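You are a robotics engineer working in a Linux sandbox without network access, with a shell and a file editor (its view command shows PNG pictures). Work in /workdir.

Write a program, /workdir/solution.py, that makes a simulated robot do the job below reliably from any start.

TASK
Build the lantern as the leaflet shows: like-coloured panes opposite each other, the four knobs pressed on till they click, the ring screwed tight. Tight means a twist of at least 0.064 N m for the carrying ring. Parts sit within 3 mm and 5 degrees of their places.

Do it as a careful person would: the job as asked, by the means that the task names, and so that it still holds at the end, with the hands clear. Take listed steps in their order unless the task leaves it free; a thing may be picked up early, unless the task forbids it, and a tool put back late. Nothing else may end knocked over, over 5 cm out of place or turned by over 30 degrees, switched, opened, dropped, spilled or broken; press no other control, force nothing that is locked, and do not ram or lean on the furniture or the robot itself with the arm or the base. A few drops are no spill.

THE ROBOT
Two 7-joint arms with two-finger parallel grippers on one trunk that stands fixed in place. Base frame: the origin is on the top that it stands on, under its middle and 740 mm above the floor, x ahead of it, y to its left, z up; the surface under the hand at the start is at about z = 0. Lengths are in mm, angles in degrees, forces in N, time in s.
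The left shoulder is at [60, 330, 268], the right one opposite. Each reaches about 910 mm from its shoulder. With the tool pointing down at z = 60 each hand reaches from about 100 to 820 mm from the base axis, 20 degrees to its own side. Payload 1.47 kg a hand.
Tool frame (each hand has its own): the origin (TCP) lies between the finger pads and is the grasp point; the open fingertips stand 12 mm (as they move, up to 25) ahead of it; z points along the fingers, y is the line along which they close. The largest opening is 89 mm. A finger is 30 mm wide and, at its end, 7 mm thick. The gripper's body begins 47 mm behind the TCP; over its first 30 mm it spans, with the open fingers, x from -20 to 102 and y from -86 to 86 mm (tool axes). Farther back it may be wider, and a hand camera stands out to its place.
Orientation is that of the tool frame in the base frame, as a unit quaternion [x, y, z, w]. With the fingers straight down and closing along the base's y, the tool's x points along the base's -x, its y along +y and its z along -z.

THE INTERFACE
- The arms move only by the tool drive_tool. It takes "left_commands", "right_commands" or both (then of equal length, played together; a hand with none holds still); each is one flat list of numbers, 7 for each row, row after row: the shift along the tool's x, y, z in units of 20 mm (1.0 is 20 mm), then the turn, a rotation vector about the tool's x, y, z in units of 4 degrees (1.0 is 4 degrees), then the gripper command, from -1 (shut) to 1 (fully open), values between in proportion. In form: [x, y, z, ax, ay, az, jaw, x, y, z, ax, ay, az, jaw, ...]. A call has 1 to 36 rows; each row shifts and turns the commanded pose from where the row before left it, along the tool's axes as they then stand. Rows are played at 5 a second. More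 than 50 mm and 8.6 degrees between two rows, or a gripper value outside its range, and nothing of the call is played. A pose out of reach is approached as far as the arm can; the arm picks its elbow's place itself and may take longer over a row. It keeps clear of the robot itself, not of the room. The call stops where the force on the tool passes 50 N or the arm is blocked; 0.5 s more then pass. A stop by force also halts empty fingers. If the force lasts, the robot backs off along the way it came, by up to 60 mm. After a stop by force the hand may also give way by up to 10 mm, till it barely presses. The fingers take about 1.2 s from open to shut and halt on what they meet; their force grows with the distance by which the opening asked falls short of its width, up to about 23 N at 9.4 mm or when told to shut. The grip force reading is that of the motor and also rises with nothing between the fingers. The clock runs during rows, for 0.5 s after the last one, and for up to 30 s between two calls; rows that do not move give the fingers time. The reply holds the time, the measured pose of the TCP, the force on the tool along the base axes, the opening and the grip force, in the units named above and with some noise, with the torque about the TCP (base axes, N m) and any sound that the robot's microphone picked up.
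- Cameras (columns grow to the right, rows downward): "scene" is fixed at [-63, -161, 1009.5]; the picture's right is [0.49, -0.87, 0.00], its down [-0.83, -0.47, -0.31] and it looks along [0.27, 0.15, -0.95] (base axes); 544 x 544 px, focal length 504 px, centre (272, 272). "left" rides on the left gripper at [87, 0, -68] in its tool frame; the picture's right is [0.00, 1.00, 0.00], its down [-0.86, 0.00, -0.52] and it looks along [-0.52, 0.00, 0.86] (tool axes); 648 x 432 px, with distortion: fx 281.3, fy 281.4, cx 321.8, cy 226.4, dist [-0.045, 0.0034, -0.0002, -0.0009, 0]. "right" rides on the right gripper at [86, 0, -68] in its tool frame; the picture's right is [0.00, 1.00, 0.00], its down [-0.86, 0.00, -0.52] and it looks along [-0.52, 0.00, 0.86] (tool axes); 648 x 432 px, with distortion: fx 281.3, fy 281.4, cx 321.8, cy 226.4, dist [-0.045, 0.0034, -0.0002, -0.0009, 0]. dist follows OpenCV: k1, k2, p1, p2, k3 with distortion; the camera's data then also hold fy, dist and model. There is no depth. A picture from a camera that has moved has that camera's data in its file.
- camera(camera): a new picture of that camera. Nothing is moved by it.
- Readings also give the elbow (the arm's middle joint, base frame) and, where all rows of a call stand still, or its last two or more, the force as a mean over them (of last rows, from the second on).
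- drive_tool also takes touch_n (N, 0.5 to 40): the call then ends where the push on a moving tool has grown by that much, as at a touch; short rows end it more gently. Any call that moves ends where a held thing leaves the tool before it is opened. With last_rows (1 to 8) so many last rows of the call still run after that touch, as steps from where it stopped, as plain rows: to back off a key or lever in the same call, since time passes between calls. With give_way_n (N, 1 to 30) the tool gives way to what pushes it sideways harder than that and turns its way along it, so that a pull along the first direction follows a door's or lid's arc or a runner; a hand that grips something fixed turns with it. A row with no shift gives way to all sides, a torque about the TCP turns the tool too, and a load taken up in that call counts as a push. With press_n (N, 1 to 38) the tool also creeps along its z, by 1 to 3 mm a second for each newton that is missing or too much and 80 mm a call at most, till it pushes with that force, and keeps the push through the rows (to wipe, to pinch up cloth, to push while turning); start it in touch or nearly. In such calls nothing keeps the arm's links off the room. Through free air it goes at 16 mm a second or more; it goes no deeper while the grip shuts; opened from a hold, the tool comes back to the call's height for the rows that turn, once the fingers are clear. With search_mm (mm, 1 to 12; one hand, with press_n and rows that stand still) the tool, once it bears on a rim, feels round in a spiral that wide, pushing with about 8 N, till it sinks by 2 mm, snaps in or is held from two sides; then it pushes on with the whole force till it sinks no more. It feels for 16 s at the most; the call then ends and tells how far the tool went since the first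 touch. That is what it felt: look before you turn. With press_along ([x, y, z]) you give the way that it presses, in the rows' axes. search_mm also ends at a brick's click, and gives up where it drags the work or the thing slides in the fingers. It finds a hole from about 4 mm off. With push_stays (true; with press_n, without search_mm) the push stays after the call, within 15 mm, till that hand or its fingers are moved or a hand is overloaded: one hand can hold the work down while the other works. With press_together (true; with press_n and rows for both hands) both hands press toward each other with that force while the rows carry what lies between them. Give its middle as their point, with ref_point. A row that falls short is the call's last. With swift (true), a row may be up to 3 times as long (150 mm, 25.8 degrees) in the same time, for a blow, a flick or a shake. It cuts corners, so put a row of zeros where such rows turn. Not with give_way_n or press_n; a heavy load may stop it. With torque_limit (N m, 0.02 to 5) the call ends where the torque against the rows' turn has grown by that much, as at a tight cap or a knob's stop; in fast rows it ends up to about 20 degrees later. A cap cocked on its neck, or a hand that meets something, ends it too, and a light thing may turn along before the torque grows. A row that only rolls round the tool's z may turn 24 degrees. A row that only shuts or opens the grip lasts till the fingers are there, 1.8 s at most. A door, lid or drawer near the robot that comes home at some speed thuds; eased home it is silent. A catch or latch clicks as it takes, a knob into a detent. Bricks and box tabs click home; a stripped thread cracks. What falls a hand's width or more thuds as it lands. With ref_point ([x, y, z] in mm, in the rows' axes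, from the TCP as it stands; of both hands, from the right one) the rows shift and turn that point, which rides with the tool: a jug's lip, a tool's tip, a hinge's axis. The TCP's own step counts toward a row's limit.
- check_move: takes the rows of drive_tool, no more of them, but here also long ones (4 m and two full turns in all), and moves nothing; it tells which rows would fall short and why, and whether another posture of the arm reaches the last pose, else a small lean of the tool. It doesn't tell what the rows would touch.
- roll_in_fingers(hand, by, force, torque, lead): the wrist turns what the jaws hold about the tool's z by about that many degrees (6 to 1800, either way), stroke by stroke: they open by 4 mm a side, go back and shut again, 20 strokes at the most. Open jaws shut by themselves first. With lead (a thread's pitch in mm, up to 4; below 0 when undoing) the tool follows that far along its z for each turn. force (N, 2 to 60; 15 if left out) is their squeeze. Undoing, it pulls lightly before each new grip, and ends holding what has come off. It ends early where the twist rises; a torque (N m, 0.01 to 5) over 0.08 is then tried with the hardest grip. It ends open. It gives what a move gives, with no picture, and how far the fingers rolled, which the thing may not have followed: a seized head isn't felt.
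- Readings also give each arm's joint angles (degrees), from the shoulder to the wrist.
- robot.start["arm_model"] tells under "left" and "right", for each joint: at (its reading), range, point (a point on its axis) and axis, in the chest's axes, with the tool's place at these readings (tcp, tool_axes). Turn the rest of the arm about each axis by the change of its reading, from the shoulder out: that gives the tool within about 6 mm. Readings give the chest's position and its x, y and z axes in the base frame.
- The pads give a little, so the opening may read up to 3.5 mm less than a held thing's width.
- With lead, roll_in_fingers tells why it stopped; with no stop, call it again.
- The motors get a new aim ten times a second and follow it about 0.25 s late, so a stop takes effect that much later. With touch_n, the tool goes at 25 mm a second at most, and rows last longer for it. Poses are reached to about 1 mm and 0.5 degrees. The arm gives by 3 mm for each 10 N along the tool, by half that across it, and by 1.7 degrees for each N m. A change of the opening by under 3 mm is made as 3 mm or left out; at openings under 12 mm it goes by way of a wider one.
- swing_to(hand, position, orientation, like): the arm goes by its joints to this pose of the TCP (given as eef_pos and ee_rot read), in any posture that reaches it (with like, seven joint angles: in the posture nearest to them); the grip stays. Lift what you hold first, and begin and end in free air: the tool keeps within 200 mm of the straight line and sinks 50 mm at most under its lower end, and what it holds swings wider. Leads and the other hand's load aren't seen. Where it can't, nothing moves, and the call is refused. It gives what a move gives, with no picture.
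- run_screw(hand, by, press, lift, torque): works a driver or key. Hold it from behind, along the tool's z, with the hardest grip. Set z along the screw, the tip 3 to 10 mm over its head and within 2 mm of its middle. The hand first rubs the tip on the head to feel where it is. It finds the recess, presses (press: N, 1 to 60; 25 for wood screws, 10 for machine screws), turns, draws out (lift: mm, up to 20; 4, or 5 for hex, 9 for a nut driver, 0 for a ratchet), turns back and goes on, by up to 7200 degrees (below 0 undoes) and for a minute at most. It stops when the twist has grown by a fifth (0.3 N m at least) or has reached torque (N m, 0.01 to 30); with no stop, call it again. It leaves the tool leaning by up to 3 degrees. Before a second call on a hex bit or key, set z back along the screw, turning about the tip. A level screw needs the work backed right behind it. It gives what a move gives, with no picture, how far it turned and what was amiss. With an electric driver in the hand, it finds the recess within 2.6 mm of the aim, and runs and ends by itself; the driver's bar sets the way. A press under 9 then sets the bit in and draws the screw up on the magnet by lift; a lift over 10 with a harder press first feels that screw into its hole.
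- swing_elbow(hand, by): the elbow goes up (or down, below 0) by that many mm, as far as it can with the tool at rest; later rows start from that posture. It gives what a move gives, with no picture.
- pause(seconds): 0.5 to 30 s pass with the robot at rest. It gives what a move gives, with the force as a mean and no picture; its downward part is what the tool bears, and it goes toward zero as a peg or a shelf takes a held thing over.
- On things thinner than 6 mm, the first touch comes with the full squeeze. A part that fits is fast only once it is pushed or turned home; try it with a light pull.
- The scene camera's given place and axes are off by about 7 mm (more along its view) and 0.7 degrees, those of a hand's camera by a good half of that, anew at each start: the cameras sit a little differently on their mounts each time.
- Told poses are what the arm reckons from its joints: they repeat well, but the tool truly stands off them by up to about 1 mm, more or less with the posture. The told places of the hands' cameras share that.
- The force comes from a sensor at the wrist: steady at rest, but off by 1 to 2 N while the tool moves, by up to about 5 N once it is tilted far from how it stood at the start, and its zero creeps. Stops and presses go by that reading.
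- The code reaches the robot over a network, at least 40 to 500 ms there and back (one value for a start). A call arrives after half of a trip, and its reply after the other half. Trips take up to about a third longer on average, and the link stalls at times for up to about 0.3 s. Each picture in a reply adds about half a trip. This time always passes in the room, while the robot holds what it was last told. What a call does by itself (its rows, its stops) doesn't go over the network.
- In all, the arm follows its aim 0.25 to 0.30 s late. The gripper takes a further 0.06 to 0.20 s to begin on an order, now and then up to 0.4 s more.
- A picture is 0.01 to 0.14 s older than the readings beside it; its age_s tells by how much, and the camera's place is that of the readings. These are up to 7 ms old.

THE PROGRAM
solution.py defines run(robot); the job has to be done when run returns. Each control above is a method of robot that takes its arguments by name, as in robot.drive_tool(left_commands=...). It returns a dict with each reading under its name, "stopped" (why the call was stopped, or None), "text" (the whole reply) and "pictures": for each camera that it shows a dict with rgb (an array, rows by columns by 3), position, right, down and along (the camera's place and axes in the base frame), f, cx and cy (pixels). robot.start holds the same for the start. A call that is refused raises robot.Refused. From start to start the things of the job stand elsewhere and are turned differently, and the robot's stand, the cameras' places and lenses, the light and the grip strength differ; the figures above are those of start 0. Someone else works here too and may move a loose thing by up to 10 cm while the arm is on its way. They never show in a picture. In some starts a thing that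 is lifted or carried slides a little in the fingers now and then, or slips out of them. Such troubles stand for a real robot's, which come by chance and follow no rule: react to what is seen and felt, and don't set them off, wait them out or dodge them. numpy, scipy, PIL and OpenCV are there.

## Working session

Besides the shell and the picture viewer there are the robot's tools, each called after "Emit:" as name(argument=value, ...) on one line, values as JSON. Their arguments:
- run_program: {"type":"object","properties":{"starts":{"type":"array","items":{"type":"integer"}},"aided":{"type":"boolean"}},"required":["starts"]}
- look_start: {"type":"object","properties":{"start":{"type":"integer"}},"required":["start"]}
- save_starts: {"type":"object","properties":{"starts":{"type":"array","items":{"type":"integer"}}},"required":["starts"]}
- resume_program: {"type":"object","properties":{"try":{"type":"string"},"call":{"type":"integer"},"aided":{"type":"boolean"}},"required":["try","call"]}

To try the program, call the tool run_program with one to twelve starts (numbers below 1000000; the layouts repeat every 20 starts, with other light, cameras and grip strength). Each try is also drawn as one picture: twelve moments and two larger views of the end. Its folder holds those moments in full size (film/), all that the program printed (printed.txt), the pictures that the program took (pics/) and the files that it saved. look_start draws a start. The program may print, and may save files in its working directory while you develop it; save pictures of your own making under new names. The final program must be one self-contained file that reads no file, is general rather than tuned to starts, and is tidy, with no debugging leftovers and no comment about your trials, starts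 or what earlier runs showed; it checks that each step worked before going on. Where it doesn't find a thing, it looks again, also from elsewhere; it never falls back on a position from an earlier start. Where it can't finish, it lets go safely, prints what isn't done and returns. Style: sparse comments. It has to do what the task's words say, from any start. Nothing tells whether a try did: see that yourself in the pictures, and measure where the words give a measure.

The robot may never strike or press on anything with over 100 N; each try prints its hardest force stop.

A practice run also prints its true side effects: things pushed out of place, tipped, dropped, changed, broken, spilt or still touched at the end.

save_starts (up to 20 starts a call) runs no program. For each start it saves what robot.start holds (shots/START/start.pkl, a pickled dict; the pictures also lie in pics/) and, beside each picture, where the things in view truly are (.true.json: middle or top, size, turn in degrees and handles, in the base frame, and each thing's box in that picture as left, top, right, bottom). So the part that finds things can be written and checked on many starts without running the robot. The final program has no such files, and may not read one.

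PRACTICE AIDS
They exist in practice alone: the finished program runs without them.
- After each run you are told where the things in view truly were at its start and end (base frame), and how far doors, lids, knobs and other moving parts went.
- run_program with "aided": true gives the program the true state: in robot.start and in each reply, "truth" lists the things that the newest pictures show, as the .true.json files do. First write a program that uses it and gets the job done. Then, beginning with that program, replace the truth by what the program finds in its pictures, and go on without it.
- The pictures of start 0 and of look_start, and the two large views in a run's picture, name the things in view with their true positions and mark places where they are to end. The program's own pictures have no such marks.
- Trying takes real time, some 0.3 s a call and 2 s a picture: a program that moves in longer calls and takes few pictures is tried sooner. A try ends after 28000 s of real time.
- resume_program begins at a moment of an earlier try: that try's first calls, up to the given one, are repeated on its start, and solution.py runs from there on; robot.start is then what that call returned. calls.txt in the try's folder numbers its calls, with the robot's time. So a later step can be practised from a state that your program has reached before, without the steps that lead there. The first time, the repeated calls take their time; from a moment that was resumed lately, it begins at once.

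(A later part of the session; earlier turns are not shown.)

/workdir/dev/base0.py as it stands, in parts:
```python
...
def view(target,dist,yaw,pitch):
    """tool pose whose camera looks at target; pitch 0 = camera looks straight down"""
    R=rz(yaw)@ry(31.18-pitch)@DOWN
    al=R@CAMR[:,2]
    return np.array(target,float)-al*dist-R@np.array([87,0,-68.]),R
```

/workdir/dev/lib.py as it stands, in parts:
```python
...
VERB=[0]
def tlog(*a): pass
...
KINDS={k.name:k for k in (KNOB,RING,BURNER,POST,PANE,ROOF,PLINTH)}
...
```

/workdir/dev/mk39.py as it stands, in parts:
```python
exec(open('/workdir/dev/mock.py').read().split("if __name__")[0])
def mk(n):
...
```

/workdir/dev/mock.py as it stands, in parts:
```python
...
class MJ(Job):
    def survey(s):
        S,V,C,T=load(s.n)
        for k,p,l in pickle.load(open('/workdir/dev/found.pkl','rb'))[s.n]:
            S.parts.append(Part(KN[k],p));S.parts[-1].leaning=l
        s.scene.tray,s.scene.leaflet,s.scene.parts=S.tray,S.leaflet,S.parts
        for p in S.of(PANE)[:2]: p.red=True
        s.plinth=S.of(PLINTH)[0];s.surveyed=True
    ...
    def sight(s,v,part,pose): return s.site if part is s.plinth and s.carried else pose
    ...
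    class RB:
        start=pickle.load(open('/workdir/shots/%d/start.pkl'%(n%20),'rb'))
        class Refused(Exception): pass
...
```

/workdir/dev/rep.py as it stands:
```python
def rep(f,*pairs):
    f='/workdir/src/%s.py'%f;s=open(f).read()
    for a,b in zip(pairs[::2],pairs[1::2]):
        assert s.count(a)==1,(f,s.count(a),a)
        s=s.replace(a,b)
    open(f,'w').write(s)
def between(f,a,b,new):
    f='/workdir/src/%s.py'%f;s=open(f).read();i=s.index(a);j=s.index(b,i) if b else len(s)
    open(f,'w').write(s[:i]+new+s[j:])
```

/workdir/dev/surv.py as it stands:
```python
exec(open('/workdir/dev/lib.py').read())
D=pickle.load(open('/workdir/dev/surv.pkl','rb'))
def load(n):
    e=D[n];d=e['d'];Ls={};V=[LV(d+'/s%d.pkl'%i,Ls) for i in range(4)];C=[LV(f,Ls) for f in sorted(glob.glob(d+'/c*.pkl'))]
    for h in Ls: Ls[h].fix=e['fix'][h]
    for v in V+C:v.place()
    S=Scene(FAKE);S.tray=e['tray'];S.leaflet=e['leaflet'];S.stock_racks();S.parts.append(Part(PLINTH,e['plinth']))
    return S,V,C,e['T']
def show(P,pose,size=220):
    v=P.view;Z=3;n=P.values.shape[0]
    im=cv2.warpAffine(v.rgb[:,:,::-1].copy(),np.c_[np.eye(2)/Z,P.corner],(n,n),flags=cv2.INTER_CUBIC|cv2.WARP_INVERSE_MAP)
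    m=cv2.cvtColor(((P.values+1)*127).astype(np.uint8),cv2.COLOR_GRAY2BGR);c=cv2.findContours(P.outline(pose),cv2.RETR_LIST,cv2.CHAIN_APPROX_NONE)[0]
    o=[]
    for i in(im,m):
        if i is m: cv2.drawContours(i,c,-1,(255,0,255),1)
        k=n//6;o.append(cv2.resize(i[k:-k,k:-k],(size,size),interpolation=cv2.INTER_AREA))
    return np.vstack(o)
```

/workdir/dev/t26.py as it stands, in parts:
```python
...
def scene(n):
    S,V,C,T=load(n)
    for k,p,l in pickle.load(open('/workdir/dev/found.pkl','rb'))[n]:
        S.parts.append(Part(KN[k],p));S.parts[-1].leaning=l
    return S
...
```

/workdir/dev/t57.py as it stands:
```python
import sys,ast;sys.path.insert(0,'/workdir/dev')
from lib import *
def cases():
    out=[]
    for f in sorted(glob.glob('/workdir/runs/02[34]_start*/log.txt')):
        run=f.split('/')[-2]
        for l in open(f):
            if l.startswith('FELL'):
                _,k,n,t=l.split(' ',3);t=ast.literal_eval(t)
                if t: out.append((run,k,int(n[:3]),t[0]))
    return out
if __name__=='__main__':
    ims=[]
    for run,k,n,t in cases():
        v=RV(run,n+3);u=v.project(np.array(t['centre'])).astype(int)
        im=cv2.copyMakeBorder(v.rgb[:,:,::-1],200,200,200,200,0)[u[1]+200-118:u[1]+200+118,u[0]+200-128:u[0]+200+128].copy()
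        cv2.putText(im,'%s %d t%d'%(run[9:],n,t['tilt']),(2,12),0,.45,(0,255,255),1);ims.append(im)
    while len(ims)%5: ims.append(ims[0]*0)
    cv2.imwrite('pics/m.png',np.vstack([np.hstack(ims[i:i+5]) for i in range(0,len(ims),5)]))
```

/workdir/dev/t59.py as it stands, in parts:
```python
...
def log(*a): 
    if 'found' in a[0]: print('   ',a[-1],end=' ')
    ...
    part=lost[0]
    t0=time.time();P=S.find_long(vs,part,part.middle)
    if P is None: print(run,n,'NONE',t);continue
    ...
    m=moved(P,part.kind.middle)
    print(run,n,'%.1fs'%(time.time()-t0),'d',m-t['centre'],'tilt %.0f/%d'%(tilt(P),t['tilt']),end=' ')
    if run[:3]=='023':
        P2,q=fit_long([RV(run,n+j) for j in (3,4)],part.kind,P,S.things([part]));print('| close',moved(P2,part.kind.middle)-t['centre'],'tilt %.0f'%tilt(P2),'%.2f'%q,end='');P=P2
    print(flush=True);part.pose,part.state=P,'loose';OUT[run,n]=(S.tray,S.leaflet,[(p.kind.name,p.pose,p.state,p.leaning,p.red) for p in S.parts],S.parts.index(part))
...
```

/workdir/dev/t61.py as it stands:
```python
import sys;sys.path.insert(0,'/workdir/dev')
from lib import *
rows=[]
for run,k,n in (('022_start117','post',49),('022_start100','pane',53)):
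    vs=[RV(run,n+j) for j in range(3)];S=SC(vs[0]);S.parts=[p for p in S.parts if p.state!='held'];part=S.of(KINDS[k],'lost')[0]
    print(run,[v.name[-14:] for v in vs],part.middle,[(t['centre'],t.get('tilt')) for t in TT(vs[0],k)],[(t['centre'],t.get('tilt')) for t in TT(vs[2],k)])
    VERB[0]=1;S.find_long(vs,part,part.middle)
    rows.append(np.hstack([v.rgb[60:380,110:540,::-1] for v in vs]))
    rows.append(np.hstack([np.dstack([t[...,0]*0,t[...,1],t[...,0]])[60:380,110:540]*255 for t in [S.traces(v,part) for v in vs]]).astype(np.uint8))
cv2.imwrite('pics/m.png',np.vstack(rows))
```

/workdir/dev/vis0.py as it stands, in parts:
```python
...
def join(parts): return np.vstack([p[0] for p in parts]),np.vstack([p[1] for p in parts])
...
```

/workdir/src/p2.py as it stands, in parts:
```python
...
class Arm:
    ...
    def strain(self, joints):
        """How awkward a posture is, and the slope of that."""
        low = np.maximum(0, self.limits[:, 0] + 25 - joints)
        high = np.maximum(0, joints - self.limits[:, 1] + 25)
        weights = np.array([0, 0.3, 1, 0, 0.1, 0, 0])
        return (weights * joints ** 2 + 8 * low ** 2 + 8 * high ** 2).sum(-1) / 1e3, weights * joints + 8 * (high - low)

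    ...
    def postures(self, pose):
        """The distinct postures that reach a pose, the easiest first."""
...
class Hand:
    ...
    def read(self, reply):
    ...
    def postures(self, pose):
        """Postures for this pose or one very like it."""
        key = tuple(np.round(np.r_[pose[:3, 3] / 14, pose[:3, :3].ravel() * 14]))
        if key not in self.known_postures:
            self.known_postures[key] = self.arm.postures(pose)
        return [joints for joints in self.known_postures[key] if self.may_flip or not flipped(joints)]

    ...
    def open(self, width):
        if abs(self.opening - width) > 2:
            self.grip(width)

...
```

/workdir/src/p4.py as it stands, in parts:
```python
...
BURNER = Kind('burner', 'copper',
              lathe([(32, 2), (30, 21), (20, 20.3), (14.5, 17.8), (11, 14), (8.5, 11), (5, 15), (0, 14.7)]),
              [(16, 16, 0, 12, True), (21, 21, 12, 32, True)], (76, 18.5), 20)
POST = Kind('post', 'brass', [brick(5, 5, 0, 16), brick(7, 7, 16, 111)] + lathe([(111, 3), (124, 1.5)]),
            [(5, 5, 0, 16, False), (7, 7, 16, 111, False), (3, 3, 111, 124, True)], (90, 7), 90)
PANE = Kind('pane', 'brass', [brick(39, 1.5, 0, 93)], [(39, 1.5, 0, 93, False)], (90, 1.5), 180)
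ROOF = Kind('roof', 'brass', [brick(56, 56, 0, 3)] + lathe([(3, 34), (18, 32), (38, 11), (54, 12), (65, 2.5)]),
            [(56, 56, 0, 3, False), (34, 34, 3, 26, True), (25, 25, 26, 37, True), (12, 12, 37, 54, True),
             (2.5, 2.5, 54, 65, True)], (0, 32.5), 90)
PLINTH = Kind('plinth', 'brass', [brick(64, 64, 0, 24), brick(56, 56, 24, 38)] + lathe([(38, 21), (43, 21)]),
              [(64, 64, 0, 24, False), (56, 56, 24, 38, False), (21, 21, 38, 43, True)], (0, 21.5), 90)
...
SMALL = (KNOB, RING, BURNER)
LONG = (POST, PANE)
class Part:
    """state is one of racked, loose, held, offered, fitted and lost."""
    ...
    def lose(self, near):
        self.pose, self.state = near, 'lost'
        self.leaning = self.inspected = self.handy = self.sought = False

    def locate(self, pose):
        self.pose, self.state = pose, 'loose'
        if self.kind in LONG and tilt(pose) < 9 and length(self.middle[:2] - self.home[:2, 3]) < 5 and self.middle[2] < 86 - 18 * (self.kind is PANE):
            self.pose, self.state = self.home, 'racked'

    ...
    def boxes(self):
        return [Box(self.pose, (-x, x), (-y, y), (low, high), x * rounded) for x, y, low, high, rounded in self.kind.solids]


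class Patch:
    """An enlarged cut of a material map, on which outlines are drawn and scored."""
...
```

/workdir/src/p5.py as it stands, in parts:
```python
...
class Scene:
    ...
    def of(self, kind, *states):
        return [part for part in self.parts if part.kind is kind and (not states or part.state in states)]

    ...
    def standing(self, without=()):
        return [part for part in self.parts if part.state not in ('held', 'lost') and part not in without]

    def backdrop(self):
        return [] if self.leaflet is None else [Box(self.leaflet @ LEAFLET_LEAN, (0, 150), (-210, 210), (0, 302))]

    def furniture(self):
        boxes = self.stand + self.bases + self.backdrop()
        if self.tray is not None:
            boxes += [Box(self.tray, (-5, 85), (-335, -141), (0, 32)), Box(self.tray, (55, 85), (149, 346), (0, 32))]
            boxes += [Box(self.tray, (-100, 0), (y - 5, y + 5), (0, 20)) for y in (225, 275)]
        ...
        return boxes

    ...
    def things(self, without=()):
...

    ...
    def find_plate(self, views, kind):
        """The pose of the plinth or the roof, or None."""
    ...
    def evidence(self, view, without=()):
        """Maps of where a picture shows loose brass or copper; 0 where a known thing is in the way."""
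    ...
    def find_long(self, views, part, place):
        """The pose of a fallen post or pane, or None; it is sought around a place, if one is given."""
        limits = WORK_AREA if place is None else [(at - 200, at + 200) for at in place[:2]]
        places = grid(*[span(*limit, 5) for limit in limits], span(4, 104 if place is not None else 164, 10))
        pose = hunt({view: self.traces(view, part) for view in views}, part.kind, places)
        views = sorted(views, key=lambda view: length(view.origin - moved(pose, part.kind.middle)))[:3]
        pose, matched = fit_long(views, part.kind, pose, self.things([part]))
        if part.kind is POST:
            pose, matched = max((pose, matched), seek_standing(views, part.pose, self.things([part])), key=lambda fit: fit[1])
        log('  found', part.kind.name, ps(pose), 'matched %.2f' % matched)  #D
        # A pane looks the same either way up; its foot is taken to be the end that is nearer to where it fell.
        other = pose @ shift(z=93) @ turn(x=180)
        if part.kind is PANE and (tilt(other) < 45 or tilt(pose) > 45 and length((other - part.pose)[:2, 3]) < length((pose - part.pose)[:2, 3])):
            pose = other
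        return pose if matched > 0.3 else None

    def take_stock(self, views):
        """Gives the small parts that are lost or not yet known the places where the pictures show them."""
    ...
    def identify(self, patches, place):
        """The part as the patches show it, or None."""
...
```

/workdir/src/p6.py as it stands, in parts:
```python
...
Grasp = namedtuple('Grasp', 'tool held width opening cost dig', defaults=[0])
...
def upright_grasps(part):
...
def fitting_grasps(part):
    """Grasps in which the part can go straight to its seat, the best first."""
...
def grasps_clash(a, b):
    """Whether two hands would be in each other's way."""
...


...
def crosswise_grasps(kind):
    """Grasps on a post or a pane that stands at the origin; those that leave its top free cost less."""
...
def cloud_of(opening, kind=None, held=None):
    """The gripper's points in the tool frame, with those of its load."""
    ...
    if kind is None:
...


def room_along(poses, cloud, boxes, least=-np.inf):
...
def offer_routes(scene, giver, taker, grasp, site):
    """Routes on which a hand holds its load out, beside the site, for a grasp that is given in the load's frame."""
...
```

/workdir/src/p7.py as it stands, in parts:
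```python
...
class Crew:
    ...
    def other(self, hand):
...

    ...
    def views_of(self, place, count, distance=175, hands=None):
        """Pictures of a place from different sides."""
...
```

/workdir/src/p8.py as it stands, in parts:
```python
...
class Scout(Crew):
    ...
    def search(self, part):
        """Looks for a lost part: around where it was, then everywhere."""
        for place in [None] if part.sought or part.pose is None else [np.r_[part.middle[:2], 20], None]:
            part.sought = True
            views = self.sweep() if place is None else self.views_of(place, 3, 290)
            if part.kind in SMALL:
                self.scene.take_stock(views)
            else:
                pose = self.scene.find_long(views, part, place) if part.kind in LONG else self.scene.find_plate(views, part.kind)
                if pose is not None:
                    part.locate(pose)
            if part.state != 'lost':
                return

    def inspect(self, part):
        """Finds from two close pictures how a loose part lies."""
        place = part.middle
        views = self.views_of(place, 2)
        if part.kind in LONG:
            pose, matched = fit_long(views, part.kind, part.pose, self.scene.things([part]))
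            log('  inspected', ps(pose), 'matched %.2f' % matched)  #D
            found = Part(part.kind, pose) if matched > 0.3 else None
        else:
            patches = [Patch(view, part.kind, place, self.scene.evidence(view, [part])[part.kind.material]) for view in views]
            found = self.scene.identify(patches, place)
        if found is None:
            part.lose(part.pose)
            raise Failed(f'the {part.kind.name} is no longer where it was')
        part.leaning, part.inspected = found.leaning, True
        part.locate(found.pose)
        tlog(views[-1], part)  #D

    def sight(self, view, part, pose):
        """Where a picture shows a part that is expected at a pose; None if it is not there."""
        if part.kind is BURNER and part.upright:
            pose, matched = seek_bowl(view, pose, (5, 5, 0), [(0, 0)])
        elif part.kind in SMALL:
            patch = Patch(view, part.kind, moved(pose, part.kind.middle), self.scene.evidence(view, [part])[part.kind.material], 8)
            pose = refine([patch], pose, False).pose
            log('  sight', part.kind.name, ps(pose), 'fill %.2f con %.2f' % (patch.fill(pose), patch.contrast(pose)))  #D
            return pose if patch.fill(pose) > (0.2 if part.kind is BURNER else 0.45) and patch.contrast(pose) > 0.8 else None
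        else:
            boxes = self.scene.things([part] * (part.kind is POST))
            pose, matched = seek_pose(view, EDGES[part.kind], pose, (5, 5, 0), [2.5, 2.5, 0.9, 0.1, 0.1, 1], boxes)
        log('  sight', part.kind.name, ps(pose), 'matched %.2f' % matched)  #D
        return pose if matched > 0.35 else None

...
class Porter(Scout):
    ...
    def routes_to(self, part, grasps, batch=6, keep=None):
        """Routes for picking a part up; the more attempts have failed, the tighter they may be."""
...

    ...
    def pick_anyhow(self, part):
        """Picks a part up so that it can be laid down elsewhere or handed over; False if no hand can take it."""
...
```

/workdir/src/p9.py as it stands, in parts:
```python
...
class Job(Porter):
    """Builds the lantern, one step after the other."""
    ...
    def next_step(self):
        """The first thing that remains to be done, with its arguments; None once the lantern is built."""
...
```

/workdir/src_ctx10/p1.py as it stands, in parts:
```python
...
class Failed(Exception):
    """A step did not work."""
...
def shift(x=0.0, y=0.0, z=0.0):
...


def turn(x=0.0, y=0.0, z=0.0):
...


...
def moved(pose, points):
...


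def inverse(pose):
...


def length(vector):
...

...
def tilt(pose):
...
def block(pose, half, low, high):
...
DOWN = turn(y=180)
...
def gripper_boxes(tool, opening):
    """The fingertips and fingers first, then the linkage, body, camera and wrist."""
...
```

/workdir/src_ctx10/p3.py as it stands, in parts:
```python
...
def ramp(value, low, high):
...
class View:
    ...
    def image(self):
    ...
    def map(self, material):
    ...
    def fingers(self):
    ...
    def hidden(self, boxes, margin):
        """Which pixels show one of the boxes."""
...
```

View /workdir/pics/m.png

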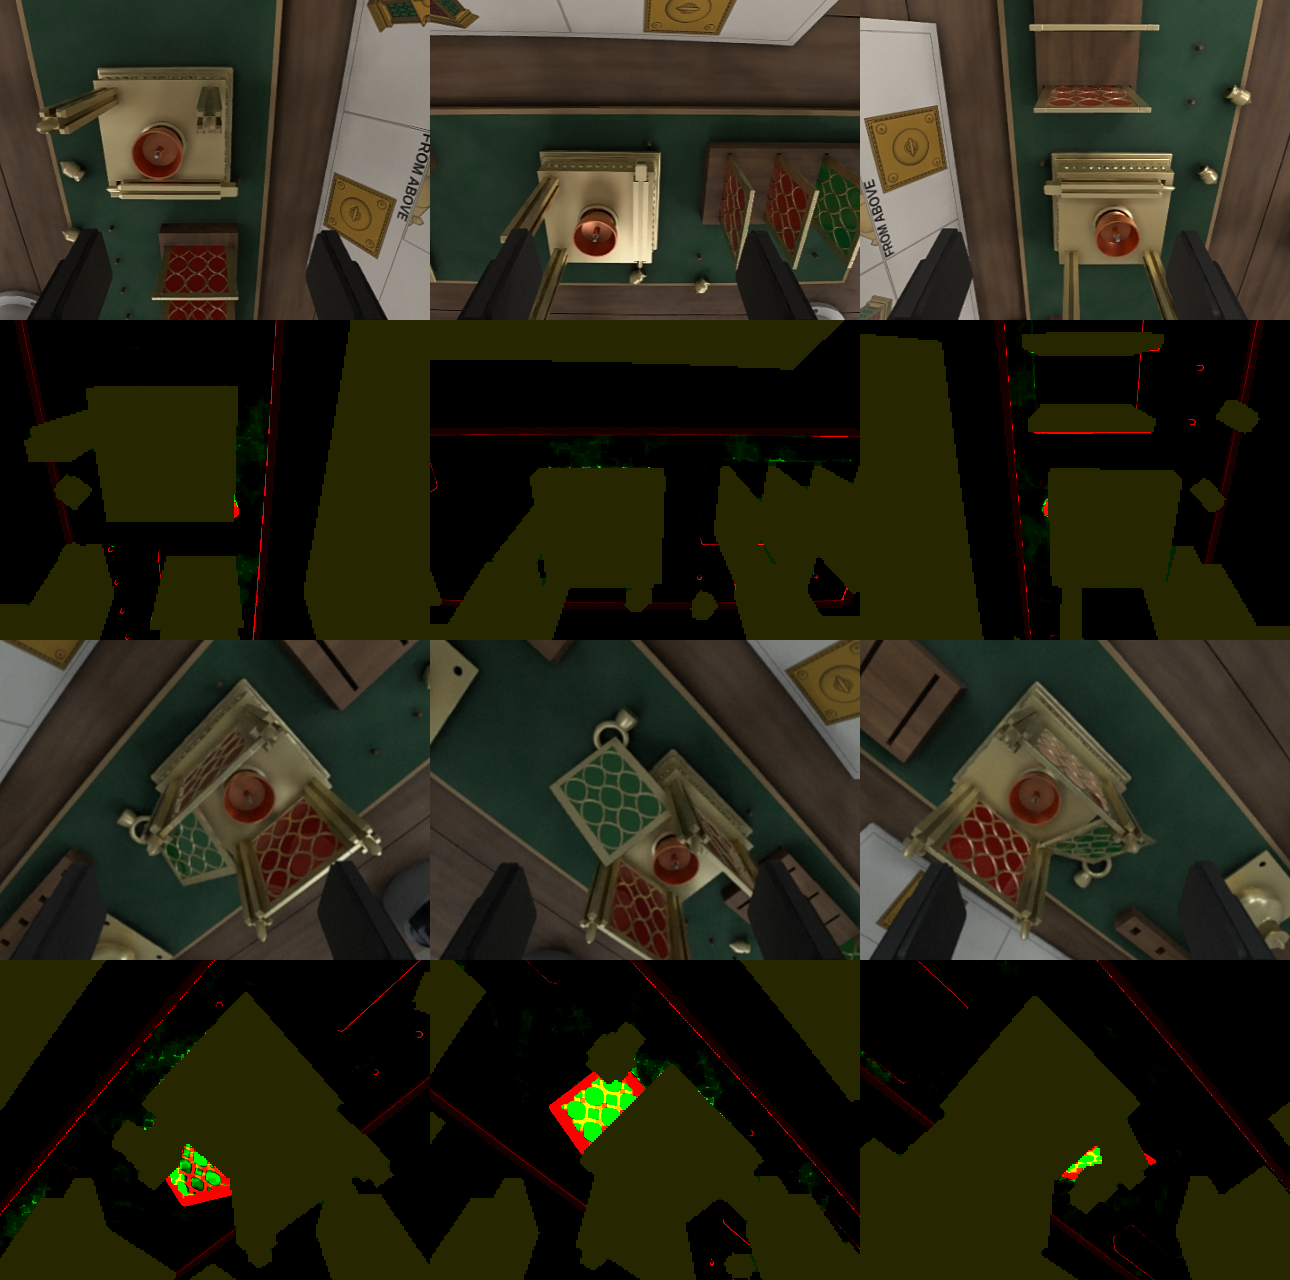

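```bash
cd /workdir && cat > /tmp/ed3.py <<'EOF'
exec(open('/workdir/dev/rep.py').read())
between('p5','''        maps = self.evidence(view, [part])
        plates''','''    def find_long''','''        maps, colour = self.evidence(view, [part]), 'copper' if part.red else 'green'
        plates = [plate for plate in self.standing() if plate.kind in (PLINTH, ROOF)]
        tops = [block(plate.pose, 54, 0, 1) if plate.kind is ROOF else block(plate.pose, 54, 37, 38) for plate in plates]
        on_top = view.hidden(tops, 0) & ~view.hidden(self.things(plates + [part])[len(self.furniture()):] + view.fingers(), 2)
        ridges = ramp(np.abs(cv2.Laplacian(np.log(view.image[..., 1] + 4), -1, ksize=3)), 0.05, 0.3)
        brass = np.where(on_top, 2 * ramp(cv2.GaussianBlur(ridges, (0, 0), 2), 0.2, 0.6) - 1, maps['brass'])
        coloured = [box for other in self.standing([part]) if other.kind in (PANE, BURNER) for box in other.boxes()]
        glass = np.where(view.map(colour) * ~view.hidden(coloured + self.backdrop() + self.bases + view.fingers(), 2.5) > 0,
                         view.map(colour), maps[colour])
        glass = cv2.morphologyEx(glass, cv2.MORPH_CLOSE, np.ones((5, 5), np.uint8))
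        return np.interp(np.dstack([brass, glass]), (-1, 0, 1), (0, 0.15, 1)).astype(np.float32)

''')
EOF
python3 /tmp/ed3.py; python3 dev/t61.py; (OMP_NUM_THREADS=1 python3 dev/t59.py pane > /tmp/pane.txt &  OMP_NUM_THREADS=1 python3 dev/t59.py post > /tmp/post.txt; wait); cat /tmp/pane.txt /tmp/post.txt
```

```text
022_start117 ['7/049_view.pkl', '7/050_view.pkl', '7/051_view.pkl'] [340.85 -71.53  96.  ] [([352.0, 325.0, 78.0], 0), ([304.0, -72.0, 57.0], 90), ([254.0, 14.0, 96.0], 0), ([340.0, 15.0, 96.0], 0)] [([352.0, 325.0, 78.0], 0), ([304.0, -72.0, 57.0], 90), ([254.0, 14.0, 96.0], 0), ([340.0, 15.0, 96.0], 0)]
  found post (365.7 -74.2 54.9 | yaw 89.8 tilt 90.0 dir 180) matched 0.50
022_start100 ['0/053_view.pkl', '0/054_view.pkl', '0/055_view.pkl'] [291.18  98.52 209.4 ] [([247.0, 55.0, 97.0], 1), ([290.0, 134.0, 53.0], 55), ([335.0, 55.0, 97.0], 0), ([321.0, -217.0, 63.0], 3)] [([247.0, 55.0, 97.0], 1), ([290.0, 134.0, 53.0], 55), ([335.0, 55.0, 97.0], 0), ([321.0, -217.0, 63.0], 3)]
  found pane (288.1 174.1 26.8 | yaw 167.1 tilt 90.4 dir -103) matched 0.37
023_start117 37 2.8s d [-0.49  2.48 -3.19] tilt 38/34 | close [-0.36  1.57 -0.69] tilt 37 0.55
023_start14 34 3.1s d [ 0.39 -0.16  0.43] tilt 90/90 | close [ 0.41 -0.41  0.58] tilt 90 0.84
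023_start14 45 3.7s d [0.58 0.13 1.14] tilt 114/114 | close [0.51 0.32 1.2 ] tilt 114 0.75
023_start15 41 2.8s d [ 0.2  -0.71  0.51] tilt 102/102 | close [ 0.01 -0.72  0.6 ] tilt 102 0.84
023_start15 52 3.2s d [ 0.81 -0.25  0.59] tilt 115/115 | close [ 0.47 -0.27  0.43] tilt 115 0.71
023_start18 33 3.5s d [-0.6  -1.76 -0.64] tilt 40/37 | close [-0.57 -1.64  1.05] tilt 39 0.44
023_start18 44 3.5s d [-0.34 -0.13 -0.01] tilt 90/90 | close [-0.37 -0.02 -0.09] tilt 90 0.85
023_start19 45 3.5s d [ 0.15 -0.09  0.23] tilt 90/90 | close [-0.02 -0.22 -0.38] tilt 90 0.86
023_start19 56 3.0s d [0.07 0.46 0.4 ] tilt 90/90 | close [0.27 0.23 0.2 ] tilt 90 0.81
023_start20 36 3.3s d [-1.02  0.3  -0.33] tilt 74/74 | close [-0.74  0.36 -0.29] tilt 74 0.82
023_start20 47 2.9s d [ -0.53  53.   -28.1 ] tilt 90/5 | close [ -0.35  52.78 -28.28] tilt 91 0.85
023_start21 45 3.0s d [-0.56 -0.46 -0.06] tilt 32/33 | close [-0.53 -0.37 -0.79] tilt 32 0.58
023_start21 56 3.1s d [-0.57  0.65  0.25] tilt 106/107 | close [-0.7   0.85 -0.33] tilt 106 0.75
023_start25 50 2.9s d [ 0.19 -0.82  1.47] tilt 2/0 | close [ 0.46 -1.52  4.04] tilt 1 0.52
023_start25 61 2.8s d [ 0.27  1.71 -0.59] tilt 37/33 | close [ 0.17  1.52 -0.22] tilt 37 0.41
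022_start113 51 2.4s d [-0.55  0.49 -0.51] tilt 111/111 
022_start100 53 2.9s d [-12.39  -5.21 -26.56] tilt 90/55 
023_start117 33 5.4s d [ 0.09 -0.31 -2.  ] tilt 90/90 | close [-1.18  2.34  3.78] tilt 92 0.86
023_start117 43 4.8s d [-0.43  0.38 -1.84] tilt 108/108 | close [-0.44 -0.39 -0.88] tilt 108 0.76
023_start14 29 5.3s d [0.66 0.45 0.87] tilt 89/90 | close [0.12 3.17 0.78] tilt 90 0.55
023_start14 40 11.8s d [-0.14  0.3   0.47] tilt 0/0 | close [0.18 0.36 0.28] tilt 0 0.60
023_start15 36 10.0s d [-1.13  0.81  2.46] tilt 23/26 | close [ 0.34  2.84 -3.33] tilt 24 0.44
023_start15 47 8.9s d [0.17 0.63 0.14] tilt 0/0 | close [-0.05  0.3   0.23] tilt 0 0.58
023_start18 39 3.7s d [-101.67   38.89  -22.34] tilt 98/131 | close [-105.94   35.36  -22.57] tilt 96 0.26
023_start19 40 4.2s d [ 0.99 -0.25  0.06] tilt 102/103 | close [ 1.3  -0.72 -0.17] tilt 102 0.76
023_start19 51 3.9s d [-0.57  0.04  0.74] tilt 98/99 | close [-0.69 -0.2   0.11] tilt 99 0.73
023_start20 31 3.9s d [-1.27 -0.36  0.72] tilt 97/98 | close [-0.71  0.65  0.36] tilt 97 0.75
023_start20 42 3.9s d [-1.5   0.44  0.49] tilt 108/108 | close [-1.12  0.6   0.33] tilt 108 0.82
023_start21 40 3.7s d [-1.06 -0.22  0.58] tilt 108/108 | close [-1.2   0.14 -0.14] tilt 108 0.69
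023_start21 51 3.5s d [ 0.29 -0.51  0.56] tilt 106/107 | close [ 0.67 -0.73  1.24] tilt 108 0.76
023_start25 45 9.5s d [ 0.94  0.08 -0.1 ] tilt 0/0 | close [ 1.28  0.18 -0.58] tilt 0 0.58
023_start25 56 9.6s d [ 1.22 -0.12 -0.64] tilt 0/0 | close [ 1.27  0.21 -0.62] tilt 0 0.50
022_start117 49 3.8s d [-0.3  -2.   -2.13] tilt 90/90 
```

View /workdir/pics/m.png

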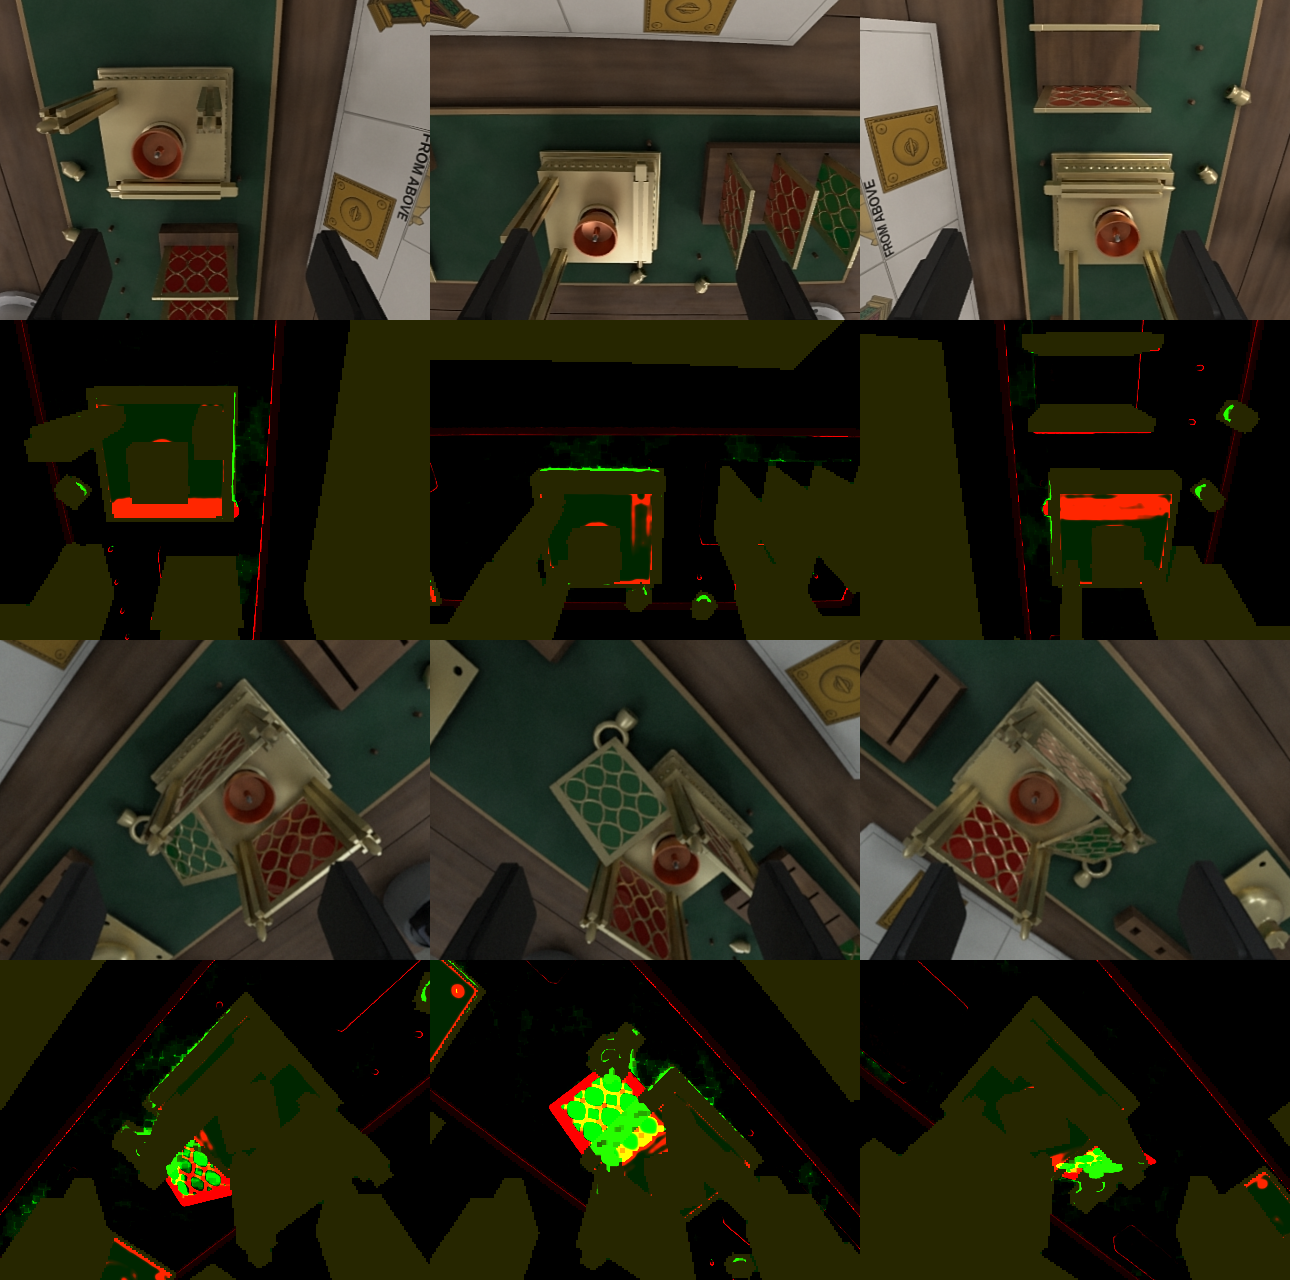

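```bash
cd /workdir && cat > /tmp/ed4.py <<'EOF'
exec(open('/workdir/dev/rep.py').read())
between('p8','''            if part.kind in SMALL:
                self.scene.take_stock(views)''','''    def sight(self''','''            if part.kind in SMALL:
                self.scene.take_stock(views)
            else:
                pose = self.trace(views, part, place) if part.kind in LONG else self.scene.find_plate(views, part.kind)
                if pose is not None:
                    part.locate(pose)
                    tlog(views[-1], part)  #D
            if part.state != 'lost':
                return

    def trace(self, views, part, place):
        """The pose of a fallen post or pane, from these pictures and two close ones; or None."""
        place = moved(self.scene.find_long(views, part, place)[0], part.kind.middle)
        pose, matched = self.scene.find_long(views + self.views_of(place, 2, 190), part, place)
        return pose if matched > 0.33 else None

    def inspect(self, part):
        """Finds from close pictures how a loose part lies."""
        if part.kind in LONG:
            return part.lose(part.pose)
        place = part.middle
        views = self.views_of(place, 2)
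        patches = [Patch(view, part.kind, place, self.scene.evidence(view, [part])[part.kind.material]) for view in views]
        found = self.scene.identify(patches, place)
        if found is None:
            part.lose(part.pose)
            raise Failed(f'the {part.kind.name} is no longer where it was')
        part.pose, part.leaning, part.inspected = found.pose, found.leaning, True
        tlog(views[-1], part)  #D

''')
rep('p4',"        self.pose, self.state = pose, 'loose'\n","        self.pose, self.state, self.inspected = pose, 'loose', True\n")
rep('p5','        return pose if matched > 0.3 else None\n\n    def take_stock','        return pose, matched\n\n    def take_stock',
'The pose of a fallen post or pane, or None; it is sought around a place, if one is given.','The likeliest pose of a fallen post or pane and its match; it is sought around a place, if one is given.',
'''views = sorted(views, key=lambda view: length(view.origin - moved(pose, part.kind.middle)))[:3]''',
'''views = sorted(views, key=lambda view: length(view.origin - moved(pose, part.kind.middle)))[:5]''')
EOF
python3 /tmp/ed4.py; sed -i 's/P=S.find_long(vs,part,part.middle)/P,q=S.find_long(vs,part,part.middle)/; s/P2,q=fit_long(\[RV(run,n+j) for j in (3,4)\],part.kind,P,S.things(\[part\]))/P2,q=S.find_long(vs+[RV(run,n+j) for j in (3,4)],part,m)/' dev/t59.py
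(OMP_NUM_THREADS=1 python3 dev/t59.py pane > /tmp/pane.txt &  OMP_NUM_THREADS=1 python3 dev/t59.py post > /tmp/post.txt; wait); cut -d'|' -f2 /tmp/pane.txt /tmp/post.txt
cat > dev/t62.py <<'EOF'
# offline planning of the recovery: python3 dev/t62.py post|pane
import sys
KIND=sys.argv[1];ONLY=[int(a) for a in sys.argv[2:] if a!='-v'];V='-v' in sys.argv
__name__='x';exec(open('/workdir/dev/mock.py').read());VERB[0]=V
F=pickle.load(open('/workdir/dev/fallen_%s.pkl'%KIND,'rb'))
def log(*a):
    s=' '.join(map(str,a))
    if VERB[0]: print(s)
    if s.startswith(('FAILED','STEP')): OUT.append(s[:60].replace('STEP ',''))
class FJ(MJ):
    def reach(s,route,part):
        g=route.grasp;route.hand.expect=g.width;t=inverse(g.held)
        OUT.append('[%s z%.0f a%.0f w%d tilt%.0f c%.0f @%s]'%(route.hand.name[0],moved(t,(0,0,20))[2],180-tilt(t),g.width,180-tilt(route.goal),route.cost,route.goal[:3,3].round()))
        return Job.reach(s,route,part)
for i,((run,n),(tray,leaf,parts,idx)) in enumerate(F.items()):
    if ONLY and i not in ONLY: continue
    class RB:
        start=pickle.load(open('/workdir/shots/%d/start.pkl'%(int(run[9:])%20),'rb'))
        class Refused(Exception): pass
    J=FJ(RB);S=J.scene;S.tray,S.leaflet=tray,leaf;J.surveyed=True
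    for k,p,s,l,r in parts:
        P=Part(KINDS[k],p,state=s);P.red=r;P.sought=P.inspected=P.handy=True;S.parts.append(P)
    J.plinth=S.of(PLINTH)[0];J.site=J.plinth.pose;part=S.parts[idx];OUT.clear();t0=time.time();J.tidied=[BURNER,PANE,ROOF]
    for seat in J.seats:
        if seat.kind is part.kind: break
        seat.part=Part(seat.kind,J.site@seat.pose,state='fitted')
    try:
        if not any(J.routes_to(part,fitting_grasps(part),1)):
            if not J.pick_anyhow(part): raise Failed('no grasp')
            for _ in range(6):
                st=J.next_step()
                if st[0].__name__=='mount': break
                OUT.append(st[0].__name__);st[0](*st[1:])
            else: OUT.append('LOOP')
        else: OUT.append('direct')
    except Failed as e: OUT.append('FAIL %s'%e)
    print(i,run,n,'tilt %.0f'%tilt(part.home),part.home[:3,3].round(),'%.0fs'%(time.time()-t0),' '.join(OUT),flush=True)
EOF
(OMP_NUM_THREADS=1 timeout 400 python3 dev/t62.py pane > /tmp/pane.txt 2>&1 &  OMP_NUM_THREADS=1 timeout 400 python3 dev/t62.py post > /tmp/post.txt 2>&1; wait); cat /tmp/pane.txt /tmp/post.txt
```

```text
 close [-0.27  1.76 -1.83] tilt 37 0.52
 close [ 0.4  -0.31  0.56] tilt 90 0.86
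 close [0.54 0.2  1.22] tilt 114 0.79
 close [ 0.08 -0.72  0.61] tilt 102 0.82
 close [ 0.68 -0.26  0.52] tilt 115 0.77
 close [-0.54 -1.67 -0.33] tilt 40 0.51
 close [-0.37 -0.1  -0.12] tilt 90 0.85
 close [ 0.05 -0.14 -0.14] tilt 90 0.83
 close [0.19 0.33 0.19] tilt 90 0.77
 close [-0.88  0.34 -0.39] tilt 74 0.82
 close [ -0.47  52.93 -28.08] tilt 90 0.83
 close [-0.52 -2.05  1.19] tilt 36 0.36
 close [-0.67  0.78 -0.08] tilt 106 0.75
 close [ 0.1  -0.79  1.41] tilt 2 0.46
 close [ 0.18  1.67 -0.8 ] tilt 37 0.40
022_start113 51 2.4s d [-0.55  0.49 -0.51] tilt 111/111 
022_start100 53 2.8s d [-12.39  -5.21 -26.56] tilt 90/55 
 close [-0.1  -0.8  -2.57] tilt 90 0.58
 close [-0.52 -0.1  -0.85] tilt 108 0.71
 close [0.59 0.54 0.84] tilt 90 0.74
 close [-0.04  0.36  0.49] tilt 0 0.59
 close [-0.63  1.56  2.06] tilt 24 0.36
 close [0.11 0.48 0.18] tilt 0 0.55
 close [-90.1    5.43   2.21] tilt 89 0.24
 close [ 1.01 -0.32 -0.24] tilt 102 0.72
 close [-0.5  -0.07  0.18] tilt 99 0.70
 close [-0.64 -0.64  0.57] tilt 97 0.69
 close [-1.23  0.35  0.19] tilt 108 0.76
 close [-1.15 -0.05  0.29] tilt 108 0.65
 close [-0.9  -0.29  0.62] tilt 107 0.72
 close [ 1.13  0.06 -0.31] tilt 0 0.55
 close [ 1.3  -0.02 -0.67] tilt 0 0.50
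022_start117 49 3.4s d [-0.3  -2.   -2.13] tilt 90/90 
Still running in the background as job /tmp/bash_jobs.1000/1143d314c2a3 (pid 393).
```

```bash
sleep 100; cat /tmp/pane.txt /tmp/post.txt
```

```text
0 023_start117 37 tilt 37 [ 329. -206.   32.] 8s [l z45 a45 w78 tilt8 c25 @[ 327. -181.   87.]] hand_over [r z31 a180 w3 tilt71 c5 @[428. -33. 242.]] separate hand_over [l z60 a0 w3 tilt90 c6 @[420.  34. 230.]] separate
1 023_start14 34 tilt 90 [ 316. -125.   35.] 0s FAIL no grasp
2 023_start14 45 tilt 114 [ 326. -327.   40.] 56s [r z46 a90 w78 tilt24 c4 @[ 326. -372.   28.]] hand_over FAIL no hand can get there
3 023_start15 41 tilt 102 [ 319. -177.   40.] 71s [r z62 a105 w78 tilt3 c5 @[ 319. -119.   39.]] hand_over [l z31 a180 w3 tilt38 c4 @[411.  20. 259.]] separate hand_over [r z60 a0 w3 tilt90 c8 @[420. -34. 230.]] separate
4 023_start15 52 tilt 115 [ 321. -324.   41.] 64s [r z62 a105 w78 tilt10 c6 @[ 320. -380.   27.]] hand_over FAIL no hand can get there
5 023_start18 33 tilt 40 [ 366. -119.   32.] 101s [r z44 a75 w78 tilt35 c7 @[ 368. -142.   76.]] hand_over FAIL no hand can get there
6 023_start18 44 tilt 90 [ 375. -176.   34.] 0s FAIL no grasp
7 023_start19 45 tilt 90 [ 374. -125.   34.] 0s FAIL no grasp
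8 023_start19 56 tilt 90 [ 368. -115.   37.] 0s FAIL no grasp
9 023_start20 36 tilt 74 [320. -66.  33.] 37s [r z44 a75 w78 tilt1 c23 @[321. -22.  56.]] hand_over FAIL no hand can get there
10 023_start20 47 tilt 90 [320. -74.  34.] 0s FAIL no grasp
11 023_start21 45 tilt 36 [ 378. -121.   34.] 49s [r z36 a30 w78 tilt6 c27 @[ 378. -142.   85.]] hand_over [l z42 a150 w78 tilt90 c7 @[420.  25. 230.]] separate hand_over [r z60 a0 w3 tilt77 c4 @[402. -28. 238.]] separate
0 023_start117 33 tilt 90 [375. 168.  17.] 3s FAIL no grasp
1 023_start117 43 tilt 108 [353. 336.  39.] 108s [l z50 a90 w14 tilt18 c3 @[346. 389.  42.]] hand_over FAIL no hand can get there
2 023_start14 29 tilt 90 [318. 149.  20.] 2s FAIL no grasp
3 023_start14 40 tilt 0 [349. 260.  32.] 0s direct
4 023_start15 36 tilt 24 [351. 217.  29.] 6s [l z44 a60 w14 tilt49 c18 @[374. 209.  85.]] hand_over [r z80 a0 w14 tilt30 c7 @[420. -19. 263.]] separate
5 023_start15 47 tilt 0 [351. 317.  16.] 0s direct
6 023_start18 39 tilt 89 [364. 553.  42.] 113s [l z50 a90 w14 tilt9 c3 @[340. 509.  62.]] hand_over FAIL no hand can get there
7 023_start19 40 tilt 102 [401. 262.  42.] 82s [l z49 a105 w14 tilt3 c3 @[401. 214.  55.]] hand_over FAIL no hand can get there
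8 023_start19 51 tilt 99 [433. 425.  25.] 53s [l z51 a75 w14 tilt28 c8 @[466. 376.  39.]] hand_over [r z32 a150 w14 tilt69 c6 @[430. -45. 253.]] separate hand_over [l z80 a0 w14 tilt76 c3 @[402.  32. 239.]] separate
```

```bash
cd /workdir && cat > dev/t63.py <<'EOF'
import sys
__name__='x';exec(open('/workdir/dev/mock.py').read())
class RB:
    start=pickle.load(open('/workdir/shots/1/start.pkl','rb'))
    class Refused(Exception): pass
J=MJ(RB);L,R=J.hands
# symmetric V: tools 45 down, tipped forward by beta; which rolls have postures?
for x,y,z in ((320,0,230),(420,0,230),(420,0,310),(500,0,250),(420,140,230),(420,-140,230)):
  for half in (45,90):
    for beta in (0,30,60,90) if half==45 else (0,):
        out=[]
        for h in (L,R):
            s=''
            for roll in range(0,360,90):
                t=shift(x,y,z)@turn(y=-beta)@turn(x=-half*h.side)@DOWN@turn(z=roll)@shift(z=-20)
                p=h.postures(t);s+=' %4.1f'%h.arm.strain(p[0])[0] if p else '    -'
            out.append(s)
        print((x,y,z),half,beta,' |'.join(out))
EOF
time python3 dev/t63.py
```

```text
(320, 0, 230) 45 0   2.5  0.6  0.6  0.6 |  2.5  0.6  0.6  0.6
(320, 0, 230) 45 30   1.0  1.3  1.0  1.0 |  1.0  1.0  0.9  1.3
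(320, 0, 230) 45 60   4.5  4.5  5.0  4.5 |  4.5  4.5  5.0  4.5
(320, 0, 230) 45 90   7.3  7.3 10.0  7.3 |  7.3  7.3  9.9  7.3
(320, 0, 230) 90 0   1.3  1.3  1.3  1.4 |  1.3  1.4  1.3  1.3
(420, 0, 230) 45 0   3.0  0.4  0.4  0.4 |  3.0  0.4  0.4  0.4
(420, 0, 230) 45 30   0.8  0.9  0.8  0.8 |  0.8  0.8  0.8  0.9
(420, 0, 230) 45 60   0.7  0.6  0.6  0.6 |  0.7  0.6  0.6  0.6
(420, 0, 230) 45 90  14.4 17.8 12.1 15.5 | 14.3 15.5 12.1 17.8
(420, 0, 230) 90 0   1.0  1.0  1.0  1.0 |  1.0  1.0  1.0  1.0
(420, 0, 310) 45 0   3.6  0.3  0.3  0.3 |  3.6  0.3  0.3  0.3
(420, 0, 310) 45 30   0.9  0.6  0.6  0.6 |  0.9  0.6  0.6  0.6
(420, 0, 310) 45 60   0.4  0.4  0.4  0.4 |  0.4  0.4  0.4  0.4
(420, 0, 310) 45 90   9.7  1.1  1.1  1.1 |  9.7  1.1  1.1  1.1
(420, 0, 310) 90 0   1.0  1.0  1.0  1.0 |  1.0  1.0  1.0  1.0
(500, 0, 250) 45 0   3.6  0.3  0.3  0.3 |  3.6  0.3  0.3  0.3
(500, 0, 250) 45 30   0.6  0.6  0.6  0.6 |  0.6  0.6  0.6  0.6
(500, 0, 250) 45 60   0.1  0.1  0.1  0.1 |  0.1  0.1  0.1  0.1
(500, 0, 250) 45 90   3.6  1.8  1.8  1.8 |  3.6  1.8  1.8  1.8
(500, 0, 250) 90 0   1.0  1.0  1.0  1.0 |  1.0  1.0  1.0  1.0
(420, 140, 230) 45 0   0.7  0.4  0.4  0.4 |    -  0.4  0.4  0.4
(420, 140, 230) 45 30   0.9  0.9  0.9  0.9 |  0.7  0.7  0.7  0.9
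(420, 140, 230) 45 60   1.7  1.7  1.7  1.7 |  0.6  0.1  0.1  0.1
(420, 140, 230) 45 90   5.4  5.4  6.1  5.4 |  3.0  1.5  1.5  1.5
(420, 140, 230) 90 0   0.6  0.6  0.6  0.6 |  1.3  1.3  1.3  1.4
(420, -140, 230) 45 0     -  0.4  0.4  0.4 |  0.7  0.4  0.4  0.4
(420, -140, 230) 45 30   0.7  0.9  0.7  0.7 |  0.9  0.9  0.9  0.9
(420, -140, 230) 45 60   0.6  0.1  0.1  0.1 |  1.7  1.7  1.7  1.7
(420, -140, 230) 45 90   3.0  1.5  1.5  1.5 |  5.4  5.4  6.1  5.4
(420, -140, 230) 90 0   1.3  1.4  1.3  1.3 |  0.6  0.6  0.6  0.6
real	0m8.190s
user	0m8.272s
sys	0m0.080s
```

```bash
cd /workdir && cat >> dev/t63.py <<'EOF'
EOF
cat > dev/t64.py <<'EOF'
import sys
__name__='x';exec(open('/workdir/dev/mock.py').read())
class RB:
    start=pickle.load(open('/workdir/shots/1/start.pkl','rb'))
    class Refused(Exception): pass
J=MJ(RB);J.n=1;J.survey();L,R=J.hands;S=J.scene
for kind in (POST,PANE):
  G=sorted(crosswise_grasps(kind),key=lambda g:g.cost)
  print(kind.name,len(G),[(round(g.cost),round(moved(g.tool,(0,0,20))[2]),round(180-tilt(g.tool))) for g in G][:70])
  g=G[0];L.part=Part(kind,np.eye(4),state='held');L.held=g.held;L.opening=g.width
  own=Grasp(g.tool,g.held,g.width,min(89,g.width+16),0)
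  for t in upright_grasps(Part(kind,np.eye(4))):
    print('clash',grasps_clash(own,t),[room_along([t.tool],cloud_of(t.opening),[b]) .__round__() for b in gripper_boxes(own.tool,own.opening)])
    if not grasps_clash(own,t):
        t0=time.time();r=list(islice(offer_routes(S,L,R,t,J.plinth.pose),4));print(len(r),time.time()-t0,[(x.goal[:3,3].round(),x.goal[:3,2].round(1)) for x in r])
EOF
time python3 dev/t64.py
```

```text
Traceback (most recent call last):
  File "/workdir/dev/t64.py", line 6, in <module>
    J=MJ(RB);J.n=1;J.survey();L,R=J.hands;S=J.scene
                   ~~~~~~~~^^
  File "<string>", line 26, in survey
  File "<string>", line 4, in load
KeyError: 1

real	0m0.804s
user	0m0.923s
sys	0m0.080s
```

```bash
cd /workdir && sed -i 's/J.n=1;/J.n=sorted(D)[1];/' dev/t64.py && time python3 dev/t64.py
```

```text
post 181 [(0, 50, 90), (1, 50, 90), (1, 51, 75), (1, 49, 105), (2, 38, 90), (2, 46, 120), (2, 30, 180), (2, 49, 105), (2, 38, 90), (3, 39, 75), (3, 37, 105), (3, 50, 90), (3, 41, 135), (3, 46, 120), (3, 32, 150), (3, 34, 120), (4, 42, 60), (4, 39, 75), (4, 37, 105), (4, 50, 90), (4, 41, 135), (4, 52, 75), (4, 48, 105), (4, 38, 90), (4, 29, 135), (4, 53, 135), (4, 32, 150), (4, 34, 120), (5, 44, 120), (5, 48, 105), (5, 20, 150), (5, 44, 150), (5, 38, 90), (5, 29, 135), (5, 53, 135), (5, 36, 105), (5, 40, 75), (6, 38, 135), (6, 44, 120), (6, 20, 150), (6, 44, 150), (6, 26, 150), (6, 32, 120), (6, 56, 120), (6, 44, 60), (6, 40, 75), (6, 36, 105), (7, 57, 150), (7, 38, 135), (7, 26, 135), (7, 50, 135), (7, 26, 150), (7, 32, 120), (7, 56, 120), (8, 57, 150), (8, 14, 150), (8, 38, 150), (8, 26, 135), (8, 50, 135), (9, 14, 150), (9, 38, 150), (9, 51, 150), (10, 51, 150), (22, 62, 90), (22, 54, 60), (22, 51, 75), (22, 62, 90), (23, 61, 105), (23, 63, 75),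 (23, 59, 45)]
clash False [10, 10, 9, 9, 19, 19, 40, 40, 40, 40, 40]
0 28.925359964370728 []
clash False [15, 15, 9, 9, 15, 15, 37, 37, 40, 40, 40]
0 20.271497011184692 []
clash False [10, 10, 9, 9, 19, 19, 40, 40, 39, 40, 40]
0 20.56949496269226 []
clash False [15, 15, 9, 9, 15, 15, 37, 37, 40, 40, 40]
0 17.942947387695312 []
pane 91 [(0, 46, 90), (1, 44, 75), (1, 48, 105), (2, 32, 90), (2, 60, 90), (2, 49, 120), (2, 31, 180), (2, 48, 105), (3, 30, 75), (3, 58, 75), (3, 34, 105), (3, 62, 105), (3, 47, 135), (3, 49, 120), (3, 42, 150), (4, 46, 90), (4, 35, 120), (4, 63, 120), (4, 34, 105), (4, 62, 105), (4, 47, 135), (4, 42, 150), (5, 33, 135), (5, 61, 135), (5, 45, 75), (5, 47, 105), (5, 35, 120), (5, 63, 120), (5, 28, 150), (5, 56, 150), (5, 32, 90), (5, 60, 90), (6, 33, 135), (6, 61, 135), (6, 46, 120), (6, 47, 105), (6, 28, 150), (6, 56, 150), (6, 33, 105), (6, 31, 75), (6, 61, 105), (6, 59, 75), (7, 46, 120), (7, 46, 90), (7, 32, 120), (7, 60, 120), (7, 33, 105), (7, 61, 105), (8, 32, 120), (8, 60, 120), (9, 32, 90), (9, 60, 90), (21, 46, 90), (22, 43, 60), (22, 44, 75), (23, 32, 90), (23, 60, 90), (23, 45, 45), (23, 43, 60), (23, 50, 30), (24, 29, 60), (24, 57, 60), (24, 30, 75), (24, 58, 75), (24, 45, 45), (24, 50, 30), (25, 31, 45), (25, 59, 45), (25, 46, 90), (25, 29, 60)]
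clash False [28, 28, 28, 28, 29, 29, 22, 20, 25, 40, 40]
0 19.00151824951172 []
clash False [28, 28, 28, 28, 29, 29, 22, 20, 25, 40, 40]
0 24.96733331680298 []
real	2m14.661s
user	2m14.576s
sys	0m0.160s
```

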